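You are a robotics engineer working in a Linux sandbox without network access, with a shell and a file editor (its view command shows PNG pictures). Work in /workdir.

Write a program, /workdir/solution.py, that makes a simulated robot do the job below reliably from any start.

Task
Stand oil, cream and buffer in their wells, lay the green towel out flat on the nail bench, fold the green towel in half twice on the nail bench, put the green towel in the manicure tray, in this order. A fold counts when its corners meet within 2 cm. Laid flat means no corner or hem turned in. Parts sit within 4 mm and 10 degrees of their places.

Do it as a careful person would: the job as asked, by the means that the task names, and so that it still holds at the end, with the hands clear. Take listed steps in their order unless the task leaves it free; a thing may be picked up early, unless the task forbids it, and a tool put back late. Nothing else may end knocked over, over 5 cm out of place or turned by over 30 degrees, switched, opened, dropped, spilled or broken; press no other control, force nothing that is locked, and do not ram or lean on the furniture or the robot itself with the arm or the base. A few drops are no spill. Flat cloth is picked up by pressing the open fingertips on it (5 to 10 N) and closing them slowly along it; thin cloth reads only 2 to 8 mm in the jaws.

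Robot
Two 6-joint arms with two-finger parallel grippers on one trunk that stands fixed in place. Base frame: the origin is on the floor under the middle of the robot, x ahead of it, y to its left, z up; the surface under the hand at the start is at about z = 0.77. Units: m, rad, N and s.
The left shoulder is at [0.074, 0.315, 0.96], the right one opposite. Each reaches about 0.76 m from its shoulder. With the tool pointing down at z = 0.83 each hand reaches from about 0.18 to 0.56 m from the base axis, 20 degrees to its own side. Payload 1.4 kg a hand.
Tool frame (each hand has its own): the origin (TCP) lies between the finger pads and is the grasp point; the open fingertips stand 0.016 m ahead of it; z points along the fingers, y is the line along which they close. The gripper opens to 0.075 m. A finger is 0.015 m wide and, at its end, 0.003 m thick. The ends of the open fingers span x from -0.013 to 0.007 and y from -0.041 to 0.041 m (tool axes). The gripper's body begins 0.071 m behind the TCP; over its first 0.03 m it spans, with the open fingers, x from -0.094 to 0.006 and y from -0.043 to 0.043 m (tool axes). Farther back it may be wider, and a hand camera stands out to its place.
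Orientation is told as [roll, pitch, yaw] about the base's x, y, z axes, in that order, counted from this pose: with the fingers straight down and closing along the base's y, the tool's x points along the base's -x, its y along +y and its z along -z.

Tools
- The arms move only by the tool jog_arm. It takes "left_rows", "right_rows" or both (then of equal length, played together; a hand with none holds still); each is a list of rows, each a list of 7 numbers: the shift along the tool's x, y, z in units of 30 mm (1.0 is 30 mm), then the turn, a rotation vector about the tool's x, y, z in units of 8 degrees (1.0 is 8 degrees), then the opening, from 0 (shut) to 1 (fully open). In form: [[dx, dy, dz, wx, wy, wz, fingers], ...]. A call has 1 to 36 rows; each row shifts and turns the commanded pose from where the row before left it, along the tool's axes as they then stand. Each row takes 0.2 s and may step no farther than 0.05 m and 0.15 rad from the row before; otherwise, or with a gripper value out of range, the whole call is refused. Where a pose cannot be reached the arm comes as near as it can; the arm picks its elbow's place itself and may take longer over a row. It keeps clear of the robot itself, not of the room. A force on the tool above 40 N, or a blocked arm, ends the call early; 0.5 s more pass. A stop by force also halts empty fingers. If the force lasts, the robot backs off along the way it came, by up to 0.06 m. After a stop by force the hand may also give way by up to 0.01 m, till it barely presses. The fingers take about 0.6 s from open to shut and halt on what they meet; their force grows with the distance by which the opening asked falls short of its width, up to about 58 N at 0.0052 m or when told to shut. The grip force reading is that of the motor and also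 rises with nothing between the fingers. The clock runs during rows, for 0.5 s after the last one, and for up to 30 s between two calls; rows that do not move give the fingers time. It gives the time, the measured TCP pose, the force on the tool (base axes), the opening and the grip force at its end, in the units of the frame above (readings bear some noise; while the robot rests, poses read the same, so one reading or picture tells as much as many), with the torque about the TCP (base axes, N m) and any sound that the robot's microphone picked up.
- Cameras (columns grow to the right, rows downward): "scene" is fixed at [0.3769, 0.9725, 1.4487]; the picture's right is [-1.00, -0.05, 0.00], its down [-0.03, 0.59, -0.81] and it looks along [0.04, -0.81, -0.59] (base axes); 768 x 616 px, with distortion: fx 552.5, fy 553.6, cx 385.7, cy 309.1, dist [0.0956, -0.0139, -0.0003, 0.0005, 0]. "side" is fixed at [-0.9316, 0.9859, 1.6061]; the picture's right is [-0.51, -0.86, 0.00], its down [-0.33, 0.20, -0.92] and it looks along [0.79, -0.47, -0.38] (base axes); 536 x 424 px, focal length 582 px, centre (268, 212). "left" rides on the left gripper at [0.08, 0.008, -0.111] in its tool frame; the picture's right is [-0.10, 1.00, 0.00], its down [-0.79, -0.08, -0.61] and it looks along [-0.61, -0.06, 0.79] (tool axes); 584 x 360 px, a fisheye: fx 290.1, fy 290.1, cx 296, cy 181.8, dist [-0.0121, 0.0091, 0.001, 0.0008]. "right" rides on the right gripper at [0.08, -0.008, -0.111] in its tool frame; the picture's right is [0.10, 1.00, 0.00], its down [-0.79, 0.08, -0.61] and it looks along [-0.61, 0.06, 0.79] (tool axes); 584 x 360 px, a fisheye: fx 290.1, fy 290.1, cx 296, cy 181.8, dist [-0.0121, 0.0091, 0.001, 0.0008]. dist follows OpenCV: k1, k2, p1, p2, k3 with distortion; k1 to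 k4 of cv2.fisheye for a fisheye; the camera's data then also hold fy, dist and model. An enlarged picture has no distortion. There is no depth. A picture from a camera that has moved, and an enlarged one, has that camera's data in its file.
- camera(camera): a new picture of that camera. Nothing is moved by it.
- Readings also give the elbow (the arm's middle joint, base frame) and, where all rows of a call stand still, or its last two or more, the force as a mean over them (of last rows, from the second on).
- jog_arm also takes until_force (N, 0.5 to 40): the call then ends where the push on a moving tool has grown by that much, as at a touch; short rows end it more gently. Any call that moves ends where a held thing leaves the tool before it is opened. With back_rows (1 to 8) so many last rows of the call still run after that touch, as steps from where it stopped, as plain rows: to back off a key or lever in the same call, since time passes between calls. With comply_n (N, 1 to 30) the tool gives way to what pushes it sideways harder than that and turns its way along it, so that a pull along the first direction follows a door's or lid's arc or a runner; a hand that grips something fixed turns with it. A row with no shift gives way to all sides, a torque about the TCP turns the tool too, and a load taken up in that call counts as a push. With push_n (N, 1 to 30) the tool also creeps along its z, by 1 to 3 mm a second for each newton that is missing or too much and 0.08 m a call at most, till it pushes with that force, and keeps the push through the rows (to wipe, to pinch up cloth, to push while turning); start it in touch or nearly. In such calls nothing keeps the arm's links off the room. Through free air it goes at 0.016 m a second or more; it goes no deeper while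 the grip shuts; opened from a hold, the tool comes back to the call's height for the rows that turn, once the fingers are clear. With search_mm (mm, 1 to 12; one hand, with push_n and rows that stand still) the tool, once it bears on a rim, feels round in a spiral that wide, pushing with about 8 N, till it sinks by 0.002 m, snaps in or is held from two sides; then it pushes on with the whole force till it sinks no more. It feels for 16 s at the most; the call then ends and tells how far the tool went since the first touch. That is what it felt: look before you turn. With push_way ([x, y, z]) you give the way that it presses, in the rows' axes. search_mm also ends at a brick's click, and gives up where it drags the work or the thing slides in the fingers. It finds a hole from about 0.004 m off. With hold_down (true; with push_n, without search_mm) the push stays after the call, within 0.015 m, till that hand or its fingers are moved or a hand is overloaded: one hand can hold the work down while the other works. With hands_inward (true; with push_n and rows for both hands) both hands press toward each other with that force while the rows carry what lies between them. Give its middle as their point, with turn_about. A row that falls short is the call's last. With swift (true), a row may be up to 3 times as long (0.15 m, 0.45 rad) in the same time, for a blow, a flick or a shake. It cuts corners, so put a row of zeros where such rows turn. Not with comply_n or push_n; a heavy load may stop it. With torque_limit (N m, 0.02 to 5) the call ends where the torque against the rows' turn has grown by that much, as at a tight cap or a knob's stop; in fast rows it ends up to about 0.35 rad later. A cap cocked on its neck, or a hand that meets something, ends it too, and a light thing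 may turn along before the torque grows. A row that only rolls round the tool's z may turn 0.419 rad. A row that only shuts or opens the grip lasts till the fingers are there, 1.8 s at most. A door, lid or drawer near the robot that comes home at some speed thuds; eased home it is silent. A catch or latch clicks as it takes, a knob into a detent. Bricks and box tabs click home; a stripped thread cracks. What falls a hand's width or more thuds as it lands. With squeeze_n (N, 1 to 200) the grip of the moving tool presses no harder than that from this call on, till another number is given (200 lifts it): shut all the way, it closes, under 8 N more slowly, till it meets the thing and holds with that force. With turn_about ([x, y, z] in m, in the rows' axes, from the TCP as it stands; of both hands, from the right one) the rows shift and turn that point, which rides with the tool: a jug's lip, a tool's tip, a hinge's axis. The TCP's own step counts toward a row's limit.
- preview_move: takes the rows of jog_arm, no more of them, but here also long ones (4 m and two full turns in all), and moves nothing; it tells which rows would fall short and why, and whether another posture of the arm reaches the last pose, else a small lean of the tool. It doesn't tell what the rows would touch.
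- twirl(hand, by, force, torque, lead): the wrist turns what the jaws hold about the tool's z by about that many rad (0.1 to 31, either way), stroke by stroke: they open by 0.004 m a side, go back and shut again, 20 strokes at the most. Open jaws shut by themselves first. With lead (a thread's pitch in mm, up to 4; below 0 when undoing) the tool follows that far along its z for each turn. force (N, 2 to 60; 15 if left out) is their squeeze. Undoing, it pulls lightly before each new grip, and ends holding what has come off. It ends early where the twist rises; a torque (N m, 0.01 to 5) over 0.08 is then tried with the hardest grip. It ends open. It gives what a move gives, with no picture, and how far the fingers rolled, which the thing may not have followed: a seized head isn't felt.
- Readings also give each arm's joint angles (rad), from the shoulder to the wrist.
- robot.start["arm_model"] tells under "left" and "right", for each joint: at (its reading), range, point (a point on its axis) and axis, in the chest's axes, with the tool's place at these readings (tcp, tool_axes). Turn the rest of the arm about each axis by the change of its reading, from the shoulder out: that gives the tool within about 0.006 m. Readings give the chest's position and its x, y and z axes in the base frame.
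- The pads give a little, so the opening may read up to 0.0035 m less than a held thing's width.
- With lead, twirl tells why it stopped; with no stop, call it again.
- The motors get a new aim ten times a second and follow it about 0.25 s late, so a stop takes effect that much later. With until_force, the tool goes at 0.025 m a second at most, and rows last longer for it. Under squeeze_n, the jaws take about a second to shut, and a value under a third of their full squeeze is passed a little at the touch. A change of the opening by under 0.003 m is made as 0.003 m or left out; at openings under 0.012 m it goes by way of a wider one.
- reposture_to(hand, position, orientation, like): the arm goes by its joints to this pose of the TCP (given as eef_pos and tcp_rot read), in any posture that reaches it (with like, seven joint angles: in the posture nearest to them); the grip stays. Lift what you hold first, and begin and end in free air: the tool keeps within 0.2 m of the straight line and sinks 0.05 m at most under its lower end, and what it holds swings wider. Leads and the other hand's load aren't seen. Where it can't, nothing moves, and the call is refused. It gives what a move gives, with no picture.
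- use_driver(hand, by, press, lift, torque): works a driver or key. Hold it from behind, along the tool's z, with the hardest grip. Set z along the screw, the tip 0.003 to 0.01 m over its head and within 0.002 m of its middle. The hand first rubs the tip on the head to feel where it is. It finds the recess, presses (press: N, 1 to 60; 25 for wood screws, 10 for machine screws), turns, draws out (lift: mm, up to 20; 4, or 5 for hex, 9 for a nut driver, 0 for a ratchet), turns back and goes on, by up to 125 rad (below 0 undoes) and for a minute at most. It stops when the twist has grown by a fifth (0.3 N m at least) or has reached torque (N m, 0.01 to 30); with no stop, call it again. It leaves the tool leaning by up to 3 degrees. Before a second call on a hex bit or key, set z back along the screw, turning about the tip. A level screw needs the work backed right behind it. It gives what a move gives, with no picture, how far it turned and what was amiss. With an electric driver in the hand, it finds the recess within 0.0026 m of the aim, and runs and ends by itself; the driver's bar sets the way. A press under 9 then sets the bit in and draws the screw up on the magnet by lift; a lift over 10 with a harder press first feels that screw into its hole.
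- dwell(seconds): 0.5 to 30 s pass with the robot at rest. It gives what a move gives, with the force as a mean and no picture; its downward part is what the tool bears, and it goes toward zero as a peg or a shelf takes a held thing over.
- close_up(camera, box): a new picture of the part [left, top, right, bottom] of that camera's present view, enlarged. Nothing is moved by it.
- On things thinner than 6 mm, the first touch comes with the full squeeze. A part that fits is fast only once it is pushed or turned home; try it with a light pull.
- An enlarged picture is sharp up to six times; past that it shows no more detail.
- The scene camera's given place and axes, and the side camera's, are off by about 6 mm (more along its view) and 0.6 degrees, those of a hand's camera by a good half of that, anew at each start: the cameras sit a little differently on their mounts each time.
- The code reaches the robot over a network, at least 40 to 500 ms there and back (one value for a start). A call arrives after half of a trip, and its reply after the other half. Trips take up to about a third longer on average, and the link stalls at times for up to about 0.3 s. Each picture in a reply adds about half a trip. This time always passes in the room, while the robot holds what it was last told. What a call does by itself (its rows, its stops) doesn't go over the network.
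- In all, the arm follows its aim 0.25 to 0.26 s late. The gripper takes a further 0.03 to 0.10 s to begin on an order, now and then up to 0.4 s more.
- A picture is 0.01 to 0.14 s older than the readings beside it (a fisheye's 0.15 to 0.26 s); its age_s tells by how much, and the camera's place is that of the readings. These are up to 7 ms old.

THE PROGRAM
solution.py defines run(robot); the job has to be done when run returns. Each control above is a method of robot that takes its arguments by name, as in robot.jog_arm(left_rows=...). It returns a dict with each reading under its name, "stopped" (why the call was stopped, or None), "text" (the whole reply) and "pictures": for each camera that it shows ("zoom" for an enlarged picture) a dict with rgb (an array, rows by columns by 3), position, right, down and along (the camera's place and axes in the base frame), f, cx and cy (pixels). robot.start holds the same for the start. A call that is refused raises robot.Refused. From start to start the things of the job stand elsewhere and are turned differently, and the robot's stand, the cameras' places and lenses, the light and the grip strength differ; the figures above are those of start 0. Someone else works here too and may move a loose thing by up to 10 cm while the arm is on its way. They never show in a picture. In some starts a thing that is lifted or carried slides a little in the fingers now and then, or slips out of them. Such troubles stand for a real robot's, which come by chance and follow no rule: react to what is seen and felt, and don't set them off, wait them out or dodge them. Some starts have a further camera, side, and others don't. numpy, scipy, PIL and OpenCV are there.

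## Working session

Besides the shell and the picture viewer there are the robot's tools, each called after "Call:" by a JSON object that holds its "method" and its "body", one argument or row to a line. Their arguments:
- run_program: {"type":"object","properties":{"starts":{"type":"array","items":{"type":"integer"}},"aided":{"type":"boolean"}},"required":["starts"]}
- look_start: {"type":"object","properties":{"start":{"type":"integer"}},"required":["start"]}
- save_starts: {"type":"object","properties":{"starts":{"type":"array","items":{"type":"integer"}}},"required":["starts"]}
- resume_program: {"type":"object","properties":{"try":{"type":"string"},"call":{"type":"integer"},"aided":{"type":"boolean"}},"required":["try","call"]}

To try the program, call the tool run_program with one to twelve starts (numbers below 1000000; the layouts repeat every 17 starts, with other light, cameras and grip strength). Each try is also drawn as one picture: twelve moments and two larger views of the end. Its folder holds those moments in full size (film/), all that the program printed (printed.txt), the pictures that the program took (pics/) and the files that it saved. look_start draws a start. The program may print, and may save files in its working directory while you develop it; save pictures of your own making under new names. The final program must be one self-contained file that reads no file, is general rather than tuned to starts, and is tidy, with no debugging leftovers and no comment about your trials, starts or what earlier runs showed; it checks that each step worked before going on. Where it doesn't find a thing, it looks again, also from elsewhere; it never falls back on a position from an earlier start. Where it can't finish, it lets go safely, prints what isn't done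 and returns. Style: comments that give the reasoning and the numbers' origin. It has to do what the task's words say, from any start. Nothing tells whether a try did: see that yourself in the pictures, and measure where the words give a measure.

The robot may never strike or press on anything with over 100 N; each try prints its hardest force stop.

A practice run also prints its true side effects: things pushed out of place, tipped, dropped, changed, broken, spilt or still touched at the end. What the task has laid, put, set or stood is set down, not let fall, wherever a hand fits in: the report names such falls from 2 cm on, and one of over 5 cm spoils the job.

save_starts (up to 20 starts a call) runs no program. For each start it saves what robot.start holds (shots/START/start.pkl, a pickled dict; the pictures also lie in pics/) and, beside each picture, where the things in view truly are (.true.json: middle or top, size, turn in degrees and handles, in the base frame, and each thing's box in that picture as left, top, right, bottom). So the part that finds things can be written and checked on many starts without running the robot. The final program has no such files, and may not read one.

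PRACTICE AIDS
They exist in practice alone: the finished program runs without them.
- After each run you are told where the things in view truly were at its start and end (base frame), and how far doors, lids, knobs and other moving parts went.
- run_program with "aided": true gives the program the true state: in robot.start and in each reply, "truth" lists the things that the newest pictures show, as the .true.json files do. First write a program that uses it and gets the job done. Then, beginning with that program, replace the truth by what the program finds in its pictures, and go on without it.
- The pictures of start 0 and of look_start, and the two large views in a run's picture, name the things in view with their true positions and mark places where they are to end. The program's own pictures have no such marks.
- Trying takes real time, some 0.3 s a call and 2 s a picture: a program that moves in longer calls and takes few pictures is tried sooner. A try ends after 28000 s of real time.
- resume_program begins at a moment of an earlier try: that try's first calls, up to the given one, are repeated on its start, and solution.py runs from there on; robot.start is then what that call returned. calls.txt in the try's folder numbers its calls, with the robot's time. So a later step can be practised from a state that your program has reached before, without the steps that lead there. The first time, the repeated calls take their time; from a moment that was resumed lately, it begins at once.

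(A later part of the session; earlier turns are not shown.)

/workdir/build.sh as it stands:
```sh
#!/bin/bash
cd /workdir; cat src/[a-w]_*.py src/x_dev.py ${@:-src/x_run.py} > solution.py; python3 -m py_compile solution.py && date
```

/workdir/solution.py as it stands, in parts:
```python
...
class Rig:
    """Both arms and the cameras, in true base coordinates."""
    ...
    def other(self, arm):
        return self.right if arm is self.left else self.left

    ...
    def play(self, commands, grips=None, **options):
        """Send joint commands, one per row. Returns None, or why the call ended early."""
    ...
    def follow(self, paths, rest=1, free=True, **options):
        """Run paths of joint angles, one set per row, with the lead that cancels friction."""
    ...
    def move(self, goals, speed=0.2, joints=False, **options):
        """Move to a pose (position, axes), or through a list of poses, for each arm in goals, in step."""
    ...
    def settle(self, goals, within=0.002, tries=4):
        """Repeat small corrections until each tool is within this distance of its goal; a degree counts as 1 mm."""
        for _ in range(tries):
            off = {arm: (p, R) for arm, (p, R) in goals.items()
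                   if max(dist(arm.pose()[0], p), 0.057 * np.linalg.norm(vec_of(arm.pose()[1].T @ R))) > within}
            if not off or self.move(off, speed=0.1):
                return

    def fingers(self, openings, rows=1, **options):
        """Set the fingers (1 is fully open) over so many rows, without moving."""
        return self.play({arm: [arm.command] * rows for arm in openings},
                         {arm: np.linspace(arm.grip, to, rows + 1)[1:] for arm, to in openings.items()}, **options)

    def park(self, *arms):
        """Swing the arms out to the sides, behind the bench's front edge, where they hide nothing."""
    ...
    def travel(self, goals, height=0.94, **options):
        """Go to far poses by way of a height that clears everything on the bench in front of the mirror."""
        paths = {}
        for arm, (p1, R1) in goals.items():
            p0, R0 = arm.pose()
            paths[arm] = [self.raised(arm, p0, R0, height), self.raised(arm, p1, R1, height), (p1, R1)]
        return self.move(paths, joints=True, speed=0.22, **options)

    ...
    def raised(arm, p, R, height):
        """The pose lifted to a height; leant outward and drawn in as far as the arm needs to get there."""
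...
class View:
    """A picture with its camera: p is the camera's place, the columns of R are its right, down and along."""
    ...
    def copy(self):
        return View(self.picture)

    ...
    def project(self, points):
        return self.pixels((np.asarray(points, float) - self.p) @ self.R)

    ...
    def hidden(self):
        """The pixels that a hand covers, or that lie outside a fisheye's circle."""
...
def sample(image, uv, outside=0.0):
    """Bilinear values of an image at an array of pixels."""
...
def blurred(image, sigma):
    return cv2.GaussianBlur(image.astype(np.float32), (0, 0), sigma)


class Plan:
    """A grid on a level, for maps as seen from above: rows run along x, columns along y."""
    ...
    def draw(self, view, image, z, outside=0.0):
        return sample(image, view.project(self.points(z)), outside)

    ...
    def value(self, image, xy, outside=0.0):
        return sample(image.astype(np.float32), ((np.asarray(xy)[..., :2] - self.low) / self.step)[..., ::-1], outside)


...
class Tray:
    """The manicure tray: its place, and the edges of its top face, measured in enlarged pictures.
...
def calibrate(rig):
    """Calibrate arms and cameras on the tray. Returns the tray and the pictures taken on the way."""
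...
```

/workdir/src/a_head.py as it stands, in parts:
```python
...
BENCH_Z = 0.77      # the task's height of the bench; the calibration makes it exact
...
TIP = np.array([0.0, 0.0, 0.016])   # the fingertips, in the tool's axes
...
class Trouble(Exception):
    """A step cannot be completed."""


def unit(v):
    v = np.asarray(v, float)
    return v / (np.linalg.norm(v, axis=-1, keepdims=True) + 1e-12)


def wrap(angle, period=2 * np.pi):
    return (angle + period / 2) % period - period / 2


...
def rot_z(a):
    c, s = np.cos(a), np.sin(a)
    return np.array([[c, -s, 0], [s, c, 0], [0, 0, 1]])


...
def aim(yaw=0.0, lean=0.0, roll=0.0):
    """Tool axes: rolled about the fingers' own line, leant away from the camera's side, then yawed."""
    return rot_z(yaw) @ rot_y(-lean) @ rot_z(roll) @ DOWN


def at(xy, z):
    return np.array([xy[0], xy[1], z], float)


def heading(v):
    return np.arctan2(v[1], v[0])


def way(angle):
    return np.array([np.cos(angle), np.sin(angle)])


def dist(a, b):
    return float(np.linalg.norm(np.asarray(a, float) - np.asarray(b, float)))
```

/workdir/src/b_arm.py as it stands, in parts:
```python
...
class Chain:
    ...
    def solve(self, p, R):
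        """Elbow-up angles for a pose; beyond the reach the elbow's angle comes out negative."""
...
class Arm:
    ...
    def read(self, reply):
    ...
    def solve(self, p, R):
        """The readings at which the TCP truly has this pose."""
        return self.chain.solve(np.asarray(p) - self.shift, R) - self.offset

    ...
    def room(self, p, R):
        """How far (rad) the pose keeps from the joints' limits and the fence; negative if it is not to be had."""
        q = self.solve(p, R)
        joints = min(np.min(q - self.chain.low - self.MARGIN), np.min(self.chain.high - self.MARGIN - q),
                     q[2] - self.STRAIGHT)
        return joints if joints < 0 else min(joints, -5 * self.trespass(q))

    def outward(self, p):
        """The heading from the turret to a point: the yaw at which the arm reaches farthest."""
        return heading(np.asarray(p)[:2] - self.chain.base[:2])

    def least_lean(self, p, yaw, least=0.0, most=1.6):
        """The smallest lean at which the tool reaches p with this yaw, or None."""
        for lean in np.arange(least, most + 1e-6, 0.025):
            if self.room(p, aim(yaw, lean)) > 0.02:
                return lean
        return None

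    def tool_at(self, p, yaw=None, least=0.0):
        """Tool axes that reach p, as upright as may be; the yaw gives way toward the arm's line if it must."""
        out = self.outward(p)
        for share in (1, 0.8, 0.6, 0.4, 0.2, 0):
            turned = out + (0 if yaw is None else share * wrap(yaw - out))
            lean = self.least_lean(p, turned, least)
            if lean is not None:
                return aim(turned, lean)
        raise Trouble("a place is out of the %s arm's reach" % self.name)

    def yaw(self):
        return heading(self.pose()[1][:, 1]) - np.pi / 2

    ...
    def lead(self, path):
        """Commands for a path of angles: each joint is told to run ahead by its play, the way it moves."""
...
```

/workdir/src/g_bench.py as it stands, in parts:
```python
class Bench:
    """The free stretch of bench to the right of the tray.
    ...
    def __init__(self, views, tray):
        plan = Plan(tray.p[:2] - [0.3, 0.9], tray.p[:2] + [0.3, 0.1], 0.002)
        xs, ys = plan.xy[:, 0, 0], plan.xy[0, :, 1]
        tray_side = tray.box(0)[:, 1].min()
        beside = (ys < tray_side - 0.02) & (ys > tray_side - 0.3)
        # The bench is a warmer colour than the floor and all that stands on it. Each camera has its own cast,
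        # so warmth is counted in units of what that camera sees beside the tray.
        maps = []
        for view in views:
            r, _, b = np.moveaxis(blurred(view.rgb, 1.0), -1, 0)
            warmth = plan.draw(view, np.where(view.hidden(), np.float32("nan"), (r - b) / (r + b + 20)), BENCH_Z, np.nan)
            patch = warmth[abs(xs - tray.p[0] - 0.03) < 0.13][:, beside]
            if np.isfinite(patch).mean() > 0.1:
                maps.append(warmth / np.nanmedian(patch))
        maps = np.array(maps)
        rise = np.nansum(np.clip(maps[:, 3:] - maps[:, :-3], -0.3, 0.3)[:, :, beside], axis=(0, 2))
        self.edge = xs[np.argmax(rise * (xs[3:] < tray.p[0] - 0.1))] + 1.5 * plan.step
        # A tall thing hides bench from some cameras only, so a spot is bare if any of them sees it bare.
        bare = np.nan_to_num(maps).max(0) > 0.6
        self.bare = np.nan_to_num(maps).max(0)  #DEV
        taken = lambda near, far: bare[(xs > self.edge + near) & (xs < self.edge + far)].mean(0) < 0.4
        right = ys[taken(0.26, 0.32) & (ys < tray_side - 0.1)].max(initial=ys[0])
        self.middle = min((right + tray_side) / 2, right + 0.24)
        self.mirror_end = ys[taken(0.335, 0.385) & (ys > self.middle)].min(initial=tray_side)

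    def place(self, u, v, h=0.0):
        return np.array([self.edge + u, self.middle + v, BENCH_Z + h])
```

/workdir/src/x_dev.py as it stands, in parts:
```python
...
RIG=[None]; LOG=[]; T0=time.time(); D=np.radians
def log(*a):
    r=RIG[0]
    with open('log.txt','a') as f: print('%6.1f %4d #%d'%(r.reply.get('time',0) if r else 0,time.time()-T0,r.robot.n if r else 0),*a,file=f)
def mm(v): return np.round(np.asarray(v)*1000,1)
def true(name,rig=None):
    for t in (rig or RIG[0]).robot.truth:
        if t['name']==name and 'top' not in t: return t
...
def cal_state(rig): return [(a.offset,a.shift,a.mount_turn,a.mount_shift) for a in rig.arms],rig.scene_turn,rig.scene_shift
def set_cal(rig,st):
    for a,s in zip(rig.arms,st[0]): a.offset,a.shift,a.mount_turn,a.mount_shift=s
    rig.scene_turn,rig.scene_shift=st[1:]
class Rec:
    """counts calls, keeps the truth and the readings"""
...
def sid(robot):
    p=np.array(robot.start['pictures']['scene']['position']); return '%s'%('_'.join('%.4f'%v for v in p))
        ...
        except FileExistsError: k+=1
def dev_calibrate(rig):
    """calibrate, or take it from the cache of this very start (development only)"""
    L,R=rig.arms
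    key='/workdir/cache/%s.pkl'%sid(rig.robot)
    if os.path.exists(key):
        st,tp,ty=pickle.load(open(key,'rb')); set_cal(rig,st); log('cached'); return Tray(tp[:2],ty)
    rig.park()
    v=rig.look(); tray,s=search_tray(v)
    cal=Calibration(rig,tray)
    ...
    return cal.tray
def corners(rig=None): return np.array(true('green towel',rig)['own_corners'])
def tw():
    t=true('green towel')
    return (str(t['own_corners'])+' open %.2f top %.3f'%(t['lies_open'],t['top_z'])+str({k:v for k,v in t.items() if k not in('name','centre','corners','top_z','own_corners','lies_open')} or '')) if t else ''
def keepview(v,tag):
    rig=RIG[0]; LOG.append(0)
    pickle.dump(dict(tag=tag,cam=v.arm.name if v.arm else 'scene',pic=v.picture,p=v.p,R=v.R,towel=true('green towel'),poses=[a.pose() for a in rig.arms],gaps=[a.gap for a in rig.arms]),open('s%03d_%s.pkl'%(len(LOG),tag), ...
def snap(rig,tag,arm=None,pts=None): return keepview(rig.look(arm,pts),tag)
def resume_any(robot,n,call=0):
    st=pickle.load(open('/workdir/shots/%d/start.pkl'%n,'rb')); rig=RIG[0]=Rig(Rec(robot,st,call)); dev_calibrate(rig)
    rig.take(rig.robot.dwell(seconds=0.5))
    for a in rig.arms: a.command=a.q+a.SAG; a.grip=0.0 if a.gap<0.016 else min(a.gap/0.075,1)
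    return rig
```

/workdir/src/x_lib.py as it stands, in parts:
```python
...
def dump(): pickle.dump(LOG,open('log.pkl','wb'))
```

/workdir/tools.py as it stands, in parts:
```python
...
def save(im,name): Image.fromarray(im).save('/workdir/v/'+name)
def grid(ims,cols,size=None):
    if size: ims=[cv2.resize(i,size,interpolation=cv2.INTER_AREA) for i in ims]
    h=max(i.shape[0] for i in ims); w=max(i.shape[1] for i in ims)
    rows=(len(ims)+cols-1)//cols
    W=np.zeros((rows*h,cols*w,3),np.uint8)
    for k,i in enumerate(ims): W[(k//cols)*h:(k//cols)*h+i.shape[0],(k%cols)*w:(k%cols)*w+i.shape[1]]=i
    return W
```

View /workdir/v/a.png

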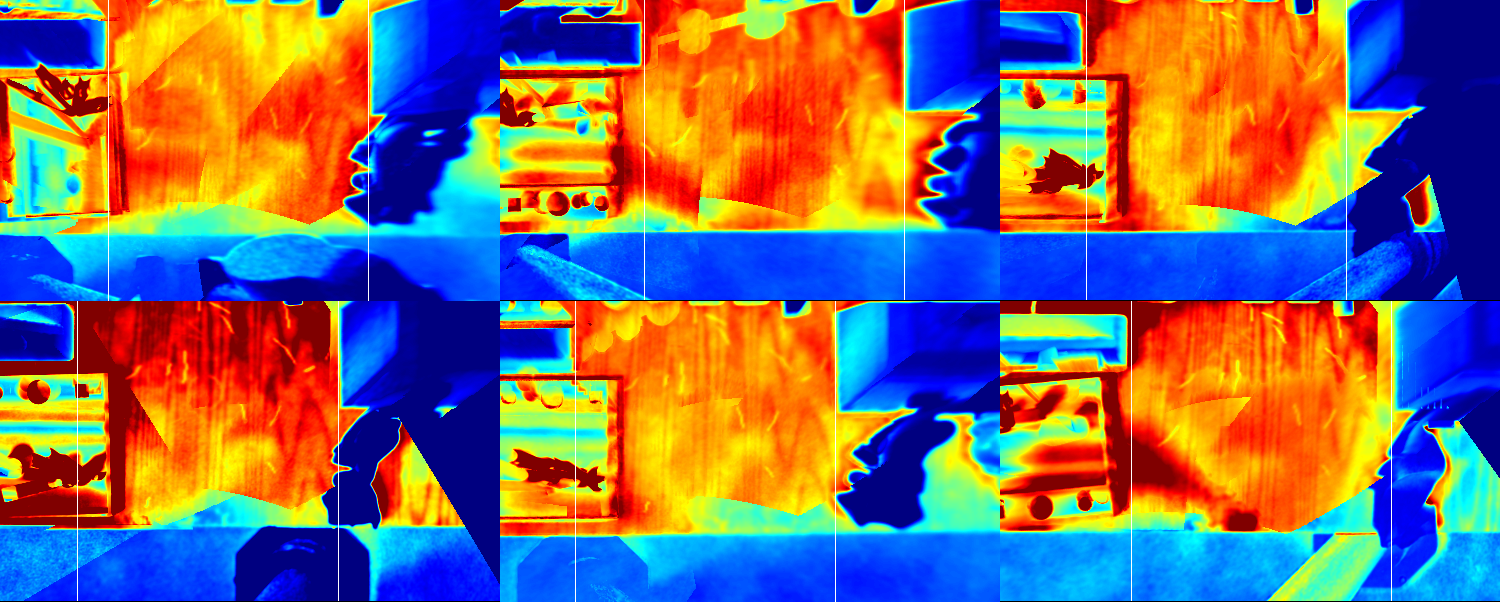

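```bash
cd /workdir; python3 - <<'EOF'
p='src/g_bench.py'; s=open(p).read()
s=s.replace("        self.bare = np.nan_to_num(maps).max(0)  #DEV\n","").replace(".max(0) > 0.6",".max(0) > 0.72")
s=s.replace("self.mirror_end = ys[taken(0.335, 0.385) & (ys > self.middle)].min(initial=tray_side)","""# The blurriest picture sets each border, about 1 cm inside the mirror's foot.
        self.mirror_end = ys[taken(0.335, 0.385) & (ys > self.middle)].min(initial=ys[-1]) - 0.02""")
open(p,'w').write(s)
EOF
cat > src/h_cloth.py <<'EOF'


# -------------------------------------------------------------------------------------- seeing the towel

LONG, SHORT = 0.40, 0.27    # the towel's sides, measured in pictures of it lying flat
CLOTH_Z = BENCH_Z + 0.003   # the top of one layer


def greenness(view):
    """Above zero on the towel. Its green exceeds its red by 6 to 25 %; on wood, white and grey it does not."""
    r, g, b = np.moveaxis(blurred(view.rgb, 0.8), -1, 0)
    return np.minimum((g - r) / (g + r + 20), (g - b) / (g + b + 20) + 0.02) - 0.02


class Cloth:
    """The towel's outline from above, as far as some pictures show it."""

    plan = Plan((0.12, -0.72), (0.9, 0.66), 0.0015)

    def __init__(self, views, z=CLOTH_Z):
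        # Each spot is taken from the nearest camera that sees it.
        nearest, green = np.full(self.plan.shape, np.inf), np.full(self.plan.shape, np.nan)
        for view in views:
            image = self.plan.draw(view, np.where(view.hidden(), np.float32("nan"), greenness(view)), z, np.nan)
            away = np.where(np.isnan(image), np.inf, np.linalg.norm(self.plan.xy - view.p[:2], axis=-1))
            green, nearest = np.where(away < nearest, image, green), np.minimum(away, nearest)
        self.views, self.z, self.unseen = views, z, np.isnan(green)
        green = ndimage.binary_opening(green > 0, iterations=1)
        # A finger may cut the towel in two in the picture, so pieces count as one across narrow hidden strips.
        near = ndimage.distance_transform_edt(~green) < 0.03 / self.plan.step
        labels, count = ndimage.label(green | (near & self.unseen))
        sizes = np.bincount(labels[green], minlength=count + 1)
        self.mask = ndimage.binary_fill_holes(green & (labels == np.argmax(sizes)))
        self.area = self.mask.sum() * self.plan.step ** 2
        self.inside = ndimage.distance_transform_edt(self.mask) * self.plan.step
        bare = ndimage.binary_dilation(~self.mask & ~self.unseen, iterations=2)
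        self.outline = self.plan.xy[self.mask & bare & (self.inside < 1.1 * self.plan.step)]

    def extreme(self, direction, near=None, within=1.0):
        """The outline's farthest point in a direction, of those within some distance of a place."""
        points = self.outline
        if near is not None:
            points = points[np.linalg.norm(points - near, axis=1) < within]
        if len(points) < 20:
            raise Lost("the towel is not where it was expected")
        reach = points @ unit(direction)
        return points[reach > reach.max() - 0.001].mean(0)

    def rectangle(self):
        """The corners of the least rectangle round the towel: near left, near right, far right, far left."""
        if len(self.outline) < 20:
            raise Lost("the towel is not in sight")
        box = cv2.boxPoints(cv2.minAreaRect((self.outline * 1000).astype(np.float32))) / 1000
        box = box[np.argsort([heading(c - box.mean(0)) for c in box])]
        return np.roll(box, -np.argmax(box @ [-1, 1]), axis=0)

    def shortfall(self, corners):
        """How far the bare bench reaches into a rectangle, at the worst place."""
        depth = np.full(self.plan.shape, np.inf)
        for a, b in zip(corners, np.roll(corners, -1, axis=0)):
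            depth = np.minimum(depth, (self.plan.xy - a) @ way(heading(b - a) + np.pi / 2))
        return depth[~self.mask & ~self.unseen].max()

    def hem(self, start, direction):
        """How sharp a line, as a hem lying on the towel makes one, runs from a place in about this direction."""
        shade = np.log(blurred(self.views[0].rgb[..., 1], 0.6) + 10)
        along, across = np.arange(0.015, 0.09, 0.0015)[:, None, None], np.arange(-0.012, 0.012, 0.001)[:, None]
        best = 0.0
        for angle in heading(direction) + np.radians(np.arange(-16, 17, 1.5)):
            xy = start + along * way(angle) + across * way(angle + np.pi / 2)
            patch = sample(shade, self.views[0].project(np.dstack([xy, np.full(xy.shape[:2], self.z + 0.002)])))
            patch[self.plan.value(self.inside, xy) < 0.004] = np.nan
            ridge = 2 * patch[:, 3:-3] - patch[:, :-6] - patch[:, 6:]
            best = max(best, abs(np.median(np.nan_to_num(ridge), axis=0)).max())
        return best
EOF
python3 - <<'EOF'
p='/workdir/src/a_head.py'; s=open(p).read()
s=s.replace('''    """A step cannot be completed."""
''','''    """A step cannot be completed."""


class Lost(Trouble):
    """A thing is not where it should be, or no longer in the fingers: the step has to start afresh."""
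''')
open(p,'w').write(s)
EOF
cat > src/i_pinch.py <<'EOF'


# ------------------------------------------------------------------------------------- handling the towel

class Hands:
    """The moves that the work on the towel is made of. Places are those of the fingertips."""

    EMPTY = 0.0012      # shut on nothing the jaws read 0; each layer of towel adds 1.8 mm
    MOST_LEAN = 0.75    # rad: with the tips on the bench, more lean would bring the camera within 2 cm of it
    PRESS = 0.014       # the arm gives about 2 mm to a newton, so this much lag is the 5 to 10 N a pinch needs
    OPENING = 0.048     # the towel is too stiff to buckle between fingers much closer than this

    def __init__(self, rig, bench):
        self.rig, self.bench = rig, bench
        self.holding = {}   # for each arm that holds the towel: how much of its length the pinch has taken up

    @staticmethod
    def pose(tip, R):
        return np.asarray(tip) - R @ TIP, R

    def survey(self, places, z=CLOTH_Z, yaw=None):
        """Look at a place on the bench with each of these arms, from 0.3 m above it."""
        goals = {}
        for arm, xy in places.items():
            turn = arm.outward(xy) if yaw is None else yaw
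            for lean, ahead in itertools.product(np.arange(0, 1.0, 0.05), (0.36, 0.2)):
                R = aim(turn, lean)
                # Up to 0.55 rad ahead of the fingers' own line, nothing of the hand is in the camera's way.
                p = at(xy[:2] - way(turn) * 0.3 * np.tan(lean + ahead), BENCH_Z + 0.3) - R @ [0.08, 0, -0.111]
                if arm.room(p, R) > 0.02:
                    arm.grip, goals[arm] = 1.0, (p, R)
                    break
            else:
                raise Lost("the %s hand cannot look there" % arm.name)
        self.rig.travel(goals, rest=2)
        return Cloth([self.rig.look(arm) for arm in goals], z)

    def grasp(self, arm, cloth, point, opening, yaws, margin=0.007):
        """The place and axes for a pinch as near to a point as both fingertips still stand on the towel."""
        around = point + Plan((-0.06, -0.06), (0.06, 0.06), 0.001).xy.reshape(-1, 2)
        best = None
        for rank, yaw in enumerate(yaws):
            tips = [around + k * way(yaw + np.pi / 2) * (opening / 2 + 0.002) for k in (-1, 0, 1)]
            inside = np.min([np.minimum(cloth.plan.value(cloth.inside, xy), xy[:, 0] - self.bench.edge - 0.004)
                             for xy in tips], 0)
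            far = np.linalg.norm(around - point, axis=1) + (inside < margin)
            xy = around[np.argmin(far)]
            leans = [arm.least_lean(at(xy, z), yaw, most=self.MOST_LEAN) for z in (BENCH_Z, BENCH_Z + 0.08)]
            if far.min() < 1 and None not in leans:
                cost = far.min() + 0.02 * max(leans) + 0.002 * rank
                if best is None or cost < best[0]:
                    best = cost, xy, aim(yaw, max(leans))
        if best is None:
            raise Lost("the %s hand finds no pinch there" % arm.name)
        return best[1:]

    def pinch(self, cloth, wanted):
        """Pinch up the towel at corners.

        wanted gives for each arm the corner, the way it points, the way the towel will be stretched from it, and
        the yaws to choose from, best first.
        """
        rig = self.rig
        for attempt in range(3):
            opening = self.OPENING + 0.01 * attempt
            todo = {arm: want for arm, want in wanted.items() if arm not in self.holding}
            above = {}
            for arm, (corner, _, _, yaws) in todo.items():
                xy, R = self.grasp(arm, cloth, corner, opening, yaws)
                arm.grip, above[arm] = opening / 0.075, self.pose(at(xy, BENCH_Z + 0.06), R)
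            rig.travel(above, height=0 if attempt else 0.93, rest=2)
            plans, taken = {}, {}
            for arm, (corner, pointing, chord, yaws) in todo.items():
                near = Cloth([rig.look(arm)])
                corner = near.extreme(pointing, corner, 0.06)
                xy, R = self.grasp(arm, near, corner, opening, yaws)
                # The finger on the towel's side stays put and the other one sweeps the corner toward it.
                sweep = R[:2, 1] * np.dot(R[:2, 1], chord) * opening / 2
                plans[arm], taken[arm] = (xy, R, sweep * SWEEP), np.dot(xy + sweep - corner, chord)
                log(' corner', arm.name, mm(corner), 'true off', mm(off_corner(corner)), 'pinch off', mm(xy - corner), 'taken', mm(taken[arm]))
            self.holding.update({arm: taken[arm] for arm in self.take(plans)})
            if all(arm in self.holding for arm in wanted):
                return
        raise Lost("the towel does not come up in the fingers")

    def take(self, plans, press=PRESS, z=CLOTH_Z):
        """Press the open fingertips on the towel, shut them slowly and lift a little. Returns the arms that hold it.

        plans gives for each arm the place, the tool's axes, and how far the hand moves while it shuts.
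        """
        rig = self.rig
        poses = lambda height: {arm: self.pose(at(xy, z + height), R) for arm, (xy, R, _) in plans.items()}
        rig.move(poses(0.015), speed=0.12)
        rig.settle(poses(0.015), 0.003, 2)
        self.press(poses(0), press)
        for a in plans: log(' press', a.name, mm(a.tip() - at(plans[a][0], BENCH_Z)), a.force, 'lean %.0f yaw %.0f open %.0f' % (np.degrees(a.lean()), np.degrees(a.yaw()), a.gap * 1000))
        commands, grips = {}, {}
        for arm, (_, _, sweep) in plans.items():
            p, R = arm.pose()
            step = arm.solve(p + at(sweep, 0), R) - arm.q
            commands[arm] = [arm.command + step * t for t in np.linspace(0, 1, 13)[1:]]
            grips[arm] = np.linspace(arm.grip, 0.05, 13)[1:]
        rig.play(commands, grips) if SWEEP else rig.fingers({arm: 0.0 for arm in plans}, rows=6)
        for _ in range(3):
            if not rig.fingers({arm: 0.0 for arm in plans}):
                break
        for a in plans: log(' shut', a.name, mm(a.tip() - at(plans[a][0], BENCH_Z)), mm(a.gap), snap(rig, 'shut', a))
        rig.move({arm: self.pose(arm.tip() + [0, 0, 0.03], R) for arm, (_, R, _) in plans.items()}, speed=0.1)
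        log(' took', [(a.name, mm(a.gap)) for a in plans], tw())
        return [arm for arm in plans if arm.gap > self.EMPTY]

    def press(self, poses, lag):
        """Go down until each tool trails its command by this much, wherever the surface turns out to be."""
        paths = {arm: [arm.solve(p + [0, 0, z], R) for z in np.linspace(0.011, -lag, 6)] for arm, (p, R) in poses.items()}
        self.rig.follow(paths, free=False)
        depth = {arm: lag for arm in poses}
        for _ in range(3):
            more = {}
            for arm, (p, R) in poses.items():
                missing = lag - (arm.pose()[0][2] - (p[2] - depth[arm]))
                if missing > 0.003:
                    step = arm.solve(p - [0, 0, depth[arm] + missing], R) - arm.solve(p - [0, 0, depth[arm]], R)
                    more[arm], depth[arm] = [arm.command + step] * 2, depth[arm] + missing
            if not more or self.rig.play(more):
                return

    def carry(self, routes, speed=0.2, rest=1):
        """Move the fingertips through places, each given with the yaw wanted there (None: the arm's own line)."""
        goals = {}
        for arm, route in routes.items():
            goals[arm], p0, yaw0, lean0 = [], arm.tip(), arm.yaw(), arm.lean()
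            for leg, (p1, yaw1) in enumerate(route):
                yaw1 = yaw0 + wrap((arm.outward(p1) if yaw1 is None else yaw1) - yaw0)
                for t in np.linspace(0, 1, 7)[1:]:
                    tip = p0 + t * (np.asarray(p1) - p0)
                    R = arm.tool_at(tip, yaw0 + t * (yaw1 - yaw0), lean0 * (1 - t) * (leg == 0))
                    goals[arm].append(self.pose(tip, R))
                p0, yaw0 = np.asarray(p1), yaw1
        stopped = self.rig.move(goals, speed=speed, rest=rest)
        if any(arm.gap < self.EMPTY for arm in self.holding):
            raise Lost("the towel slipped from the fingers")
        if stopped:
            raise Lost("a move with the towel was stopped")

    def sweep(self, length, stations, speed=0.15, rest=1):
        """Carry a hem or chord of this length, stretched across between the hands, through places (u, h)."""
        shift = (self.holding[self.rig.right] - self.holding[self.rig.left]) / 2
        half = (length - sum(self.holding.values())) / 2
        self.carry({arm: [(self.bench.place(u, shift + arm.side * half, h), 0.0) for u, h in stations]
                    for arm in self.rig.arms}, speed, rest)

    def release(self, *arms):
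        """Open the fingers, the inner one staying where it is, and lift them clear."""
        rig, commands, grips = self.rig, {}, {}
        for arm in arms:
            p, R = arm.pose()
            step = arm.solve(p + R[:, 1] * R[1, 1] * arm.side * self.OPENING / 2, R) - arm.q
            commands[arm] = arm.lead([arm.q + step * t for t in np.linspace(0, 1, 6)[1:]])
            grips[arm] = np.linspace(0, self.OPENING / 0.075, 6)[1:]
            self.holding.pop(arm, None)
        if not rig.play(commands, grips) is None:
            rig.fingers({arm: self.OPENING / 0.075 for arm in arms})
        rig.move({arm: rig.raised(arm, *arm.pose(), arm.pose()[0][2] + 0.06) for arm in arms}, speed=0.15)

    def put_down(self):
        """Lower whatever is still held onto the middle of the bench and let go."""
        self.holding = {arm: 0.0 for arm in self.rig.arms if self.EMPTY < arm.gap < 0.03 and arm.grip < 0.1}
        arms = list(self.holding)
        if len(arms) == 1:
            self.rig.park(self.rig.other(arms[0]))
        try:
            if arms:
                self.carry({arm: [(self.bench.place(0.14, 0.12 * arm.side, 0.03), None)] for arm in arms})
        except Lost:
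            pass    # it is being let go anyway
        if arms:
            self.release(*arms)
EOF
python3 - <<'EOF'
p='/workdir/src/b_arm.py'; s=open(p).read()
a=s.index('    def tool_at('); b=s.index('    def yaw(self)')
s=s[:a]+'''    def tool_at(self, tip, yaw, least=0.0):
        """Axes that bring the fingertips to a place, as upright as may be; the yaw gives way if it must."""
        out = self.outward(tip)
        for share in (1, 0.8, 0.6, 0.4, 0.2, 0):
            for lean in np.arange(least, 1.6, 0.025):
                R = aim(out + share * wrap(yaw - out), lean)
                # Leant far over, the camera hangs lower than the fingertips.
                if self.room(tip - R @ TIP, R) > 0.02 and tip[2] + (R @ [0.092, 0, -0.117])[2] > BENCH_Z + 0.012:
                    return R
        raise Lost("a place is out of the %s arm's reach" % self.name)

'''+s[b:]
open(p,'w').write(s)
p='/workdir/src/x_dev.py'; s=open(p).read()
a=s.index('def dev_calibrate'); b=s.index('def corners(')
s=s[:a]+'''def dev_setup(rig):
    """calibrate, or take it from the cache of this very start (development only)"""
    key='/workdir/cache/c_%s.pkl'%sid(rig.robot)
    if os.path.exists(key):
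        st,tp,ty,bd,fence=pickle.load(open(key,'rb')); set_cal(rig,st); log('cached'); tray=Tray(tp[:2],ty)
        bench=Bench.__new__(Bench); bench.__dict__.update(bd)
        for a in rig.arms: a.fence=fence
    else:
        tray,views=calibrate(rig); bench=Bench(views,tray)
        for a in rig.arms: a.fence[1]=bench.mirror_end
        pickle.dump((cal_state(rig),tray.p,tray.yaw,bench.__dict__,rig.left.fence),open(key,'wb'))
    T=true('manicure tray'); top=[t for t in rig.robot.truth if t['name']=='nail bench']
    if T and top:
        turn=wrap(tray.yaw-D(T['yaw'])); GAUGE[:]=[rot_z(turn),tray.p-rot_z(turn)@at(T['centre'][:2],tray.p[2])]
        top=gauge(top[0]['top'])
        log('bench edge',mm(bench.edge-top[0]+0.215),'middle',mm(bench.middle-top[1]),'mirror',mm(bench.mirror_end-top[1]-0.26),'gauge %.1f'%np.degrees(turn))
    return tray,bench
GAUGE=[np.eye(3),np.zeros(3)]
def gauge(p): return np.asarray(p)@GAUGE[0].T+GAUGE[1]
def off_corner(xy): return np.linalg.norm(corners()[:,:2]-xy,axis=1).min() if true('green towel') else -1
_look=Rig.look
def look(self,arm=None,at_points=None):
    import sys
    return keepview(_look(self,arm,at_points),TAG.pop() if TAG else sys._getframe(1).f_code.co_name.strip('<>'))
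Rig.look=look; TAG=[]
'''+s[b:]
s=s.replace("return np.array(true('green towel',rig)['own_corners'])","return gauge(true('green towel',rig)['own_corners'])")
s=s.replace("str(t['own_corners'])+","str(np.round(corners()*1000-[0,0,770]).astype(int).tolist())+")
s=s.replace("def snap(rig,tag,arm=None,pts=None): return keepview(rig.look(arm,pts),tag)","def snap(rig,tag,arm=None,pts=None):\n    if SNAP: TAG.append(tag); rig.look(arm,pts)\n    return ''\nSNAP=True")
s=s.replace("gaps=[a.gap for a in rig.arms])","gaps=[a.gap for a in rig.arms],gauge=list(GAUGE))")
s=s.replace("rig=RIG[0]=Rig(Rec(robot,st,call)); dev_calibrate(rig)","rig=RIG[0]=Rig(Rec(robot,st,call)); rig.tray,rig.bench=dev_setup(rig)")
open(p,'w').write(s)
EOF
cat > src/x_none.py <<'EOF'
EOF
./build.sh src/x_none.py; cat > sv.py <<'EOF'
import glob,pickle,numpy as np,cv2
from tools import *
import solution as S
def load(f):
    d=pickle.load(open(f,'rb')); v=S.View(d['pic']); v.p,v.R=d['p'],d['R']; v.hands=list(zip(d['poses'],d['gaps'])); v.d=d; return v
def top(v,low=(0.22,-0.42),high=(0.75,0.35),step=0.0015):
    plan=S.Plan(low,high,step); return plan,plan.draw(v,np.where(v.hidden()[...,None],0,v.rgb).astype(np.uint8),0.773)
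EOF
python3 - <<'EOF'
from sv import *
ims=[]
for n in (0,1,2,15,4):
    f=sorted(glob.glob(f'runs/009_start{n}/s*_survey.pkl'))[-1]; v=load(f); c=S.Cloth([v]); plan,im=top(v); im=im.copy()
    mid=c.plan.xy[c.mask].mean(0); out=c.outline
    try:
        A=[c.extreme([-1,0.2*s],[out[:,0].min(),mid[1]+0.1*s],0.08) for s in (1,-1)]
        t=(out-A[1])@S.unit(A[0]-A[1]); nrm=S.way(S.heading(A[0]-A[1])-np.pi/2); d=(out-A[1])@nrm
        ok=(t>0.03)&(t<S.dist(*A)-0.03)&(d<0.1); N=out[ok][np.argmax(d[ok])]
        print(n,S.mm(A),S.mm(d[ok].max()),[round(float(c.hem(N,N-a)),3) for a in A])
        for p in A+[N]: cv2.circle(im,tuple(((p-plan.low)/plan.step).astype(int)[::-1]),4,(255,0,0),1)
    except Exception as e: print(n,e)
    ims.append(im[::-1,::-1])
save(grid(ims,3),'a.png')
EOF
```

```text
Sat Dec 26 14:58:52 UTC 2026
0 [[361.   59.5]
 [321.  -78. ]] 4.7 [0.01, 0.037]
1 [[ 360.3  -23.7]
 [ 340.8 -223.8]] 46.4 [0.006, 0.023]
2 [[283.5 138.7]
 [294.  -49.5]] 74.8 [0.025, 0.03]
15 [[ 295.5   51.7]
 [ 297.  -215.3]] 98.7 [0.0, 0.136]
4 [[ 336.    35.2]
 [ 376.8 -274.4]] 80.2 [0.0, 0.036]
```

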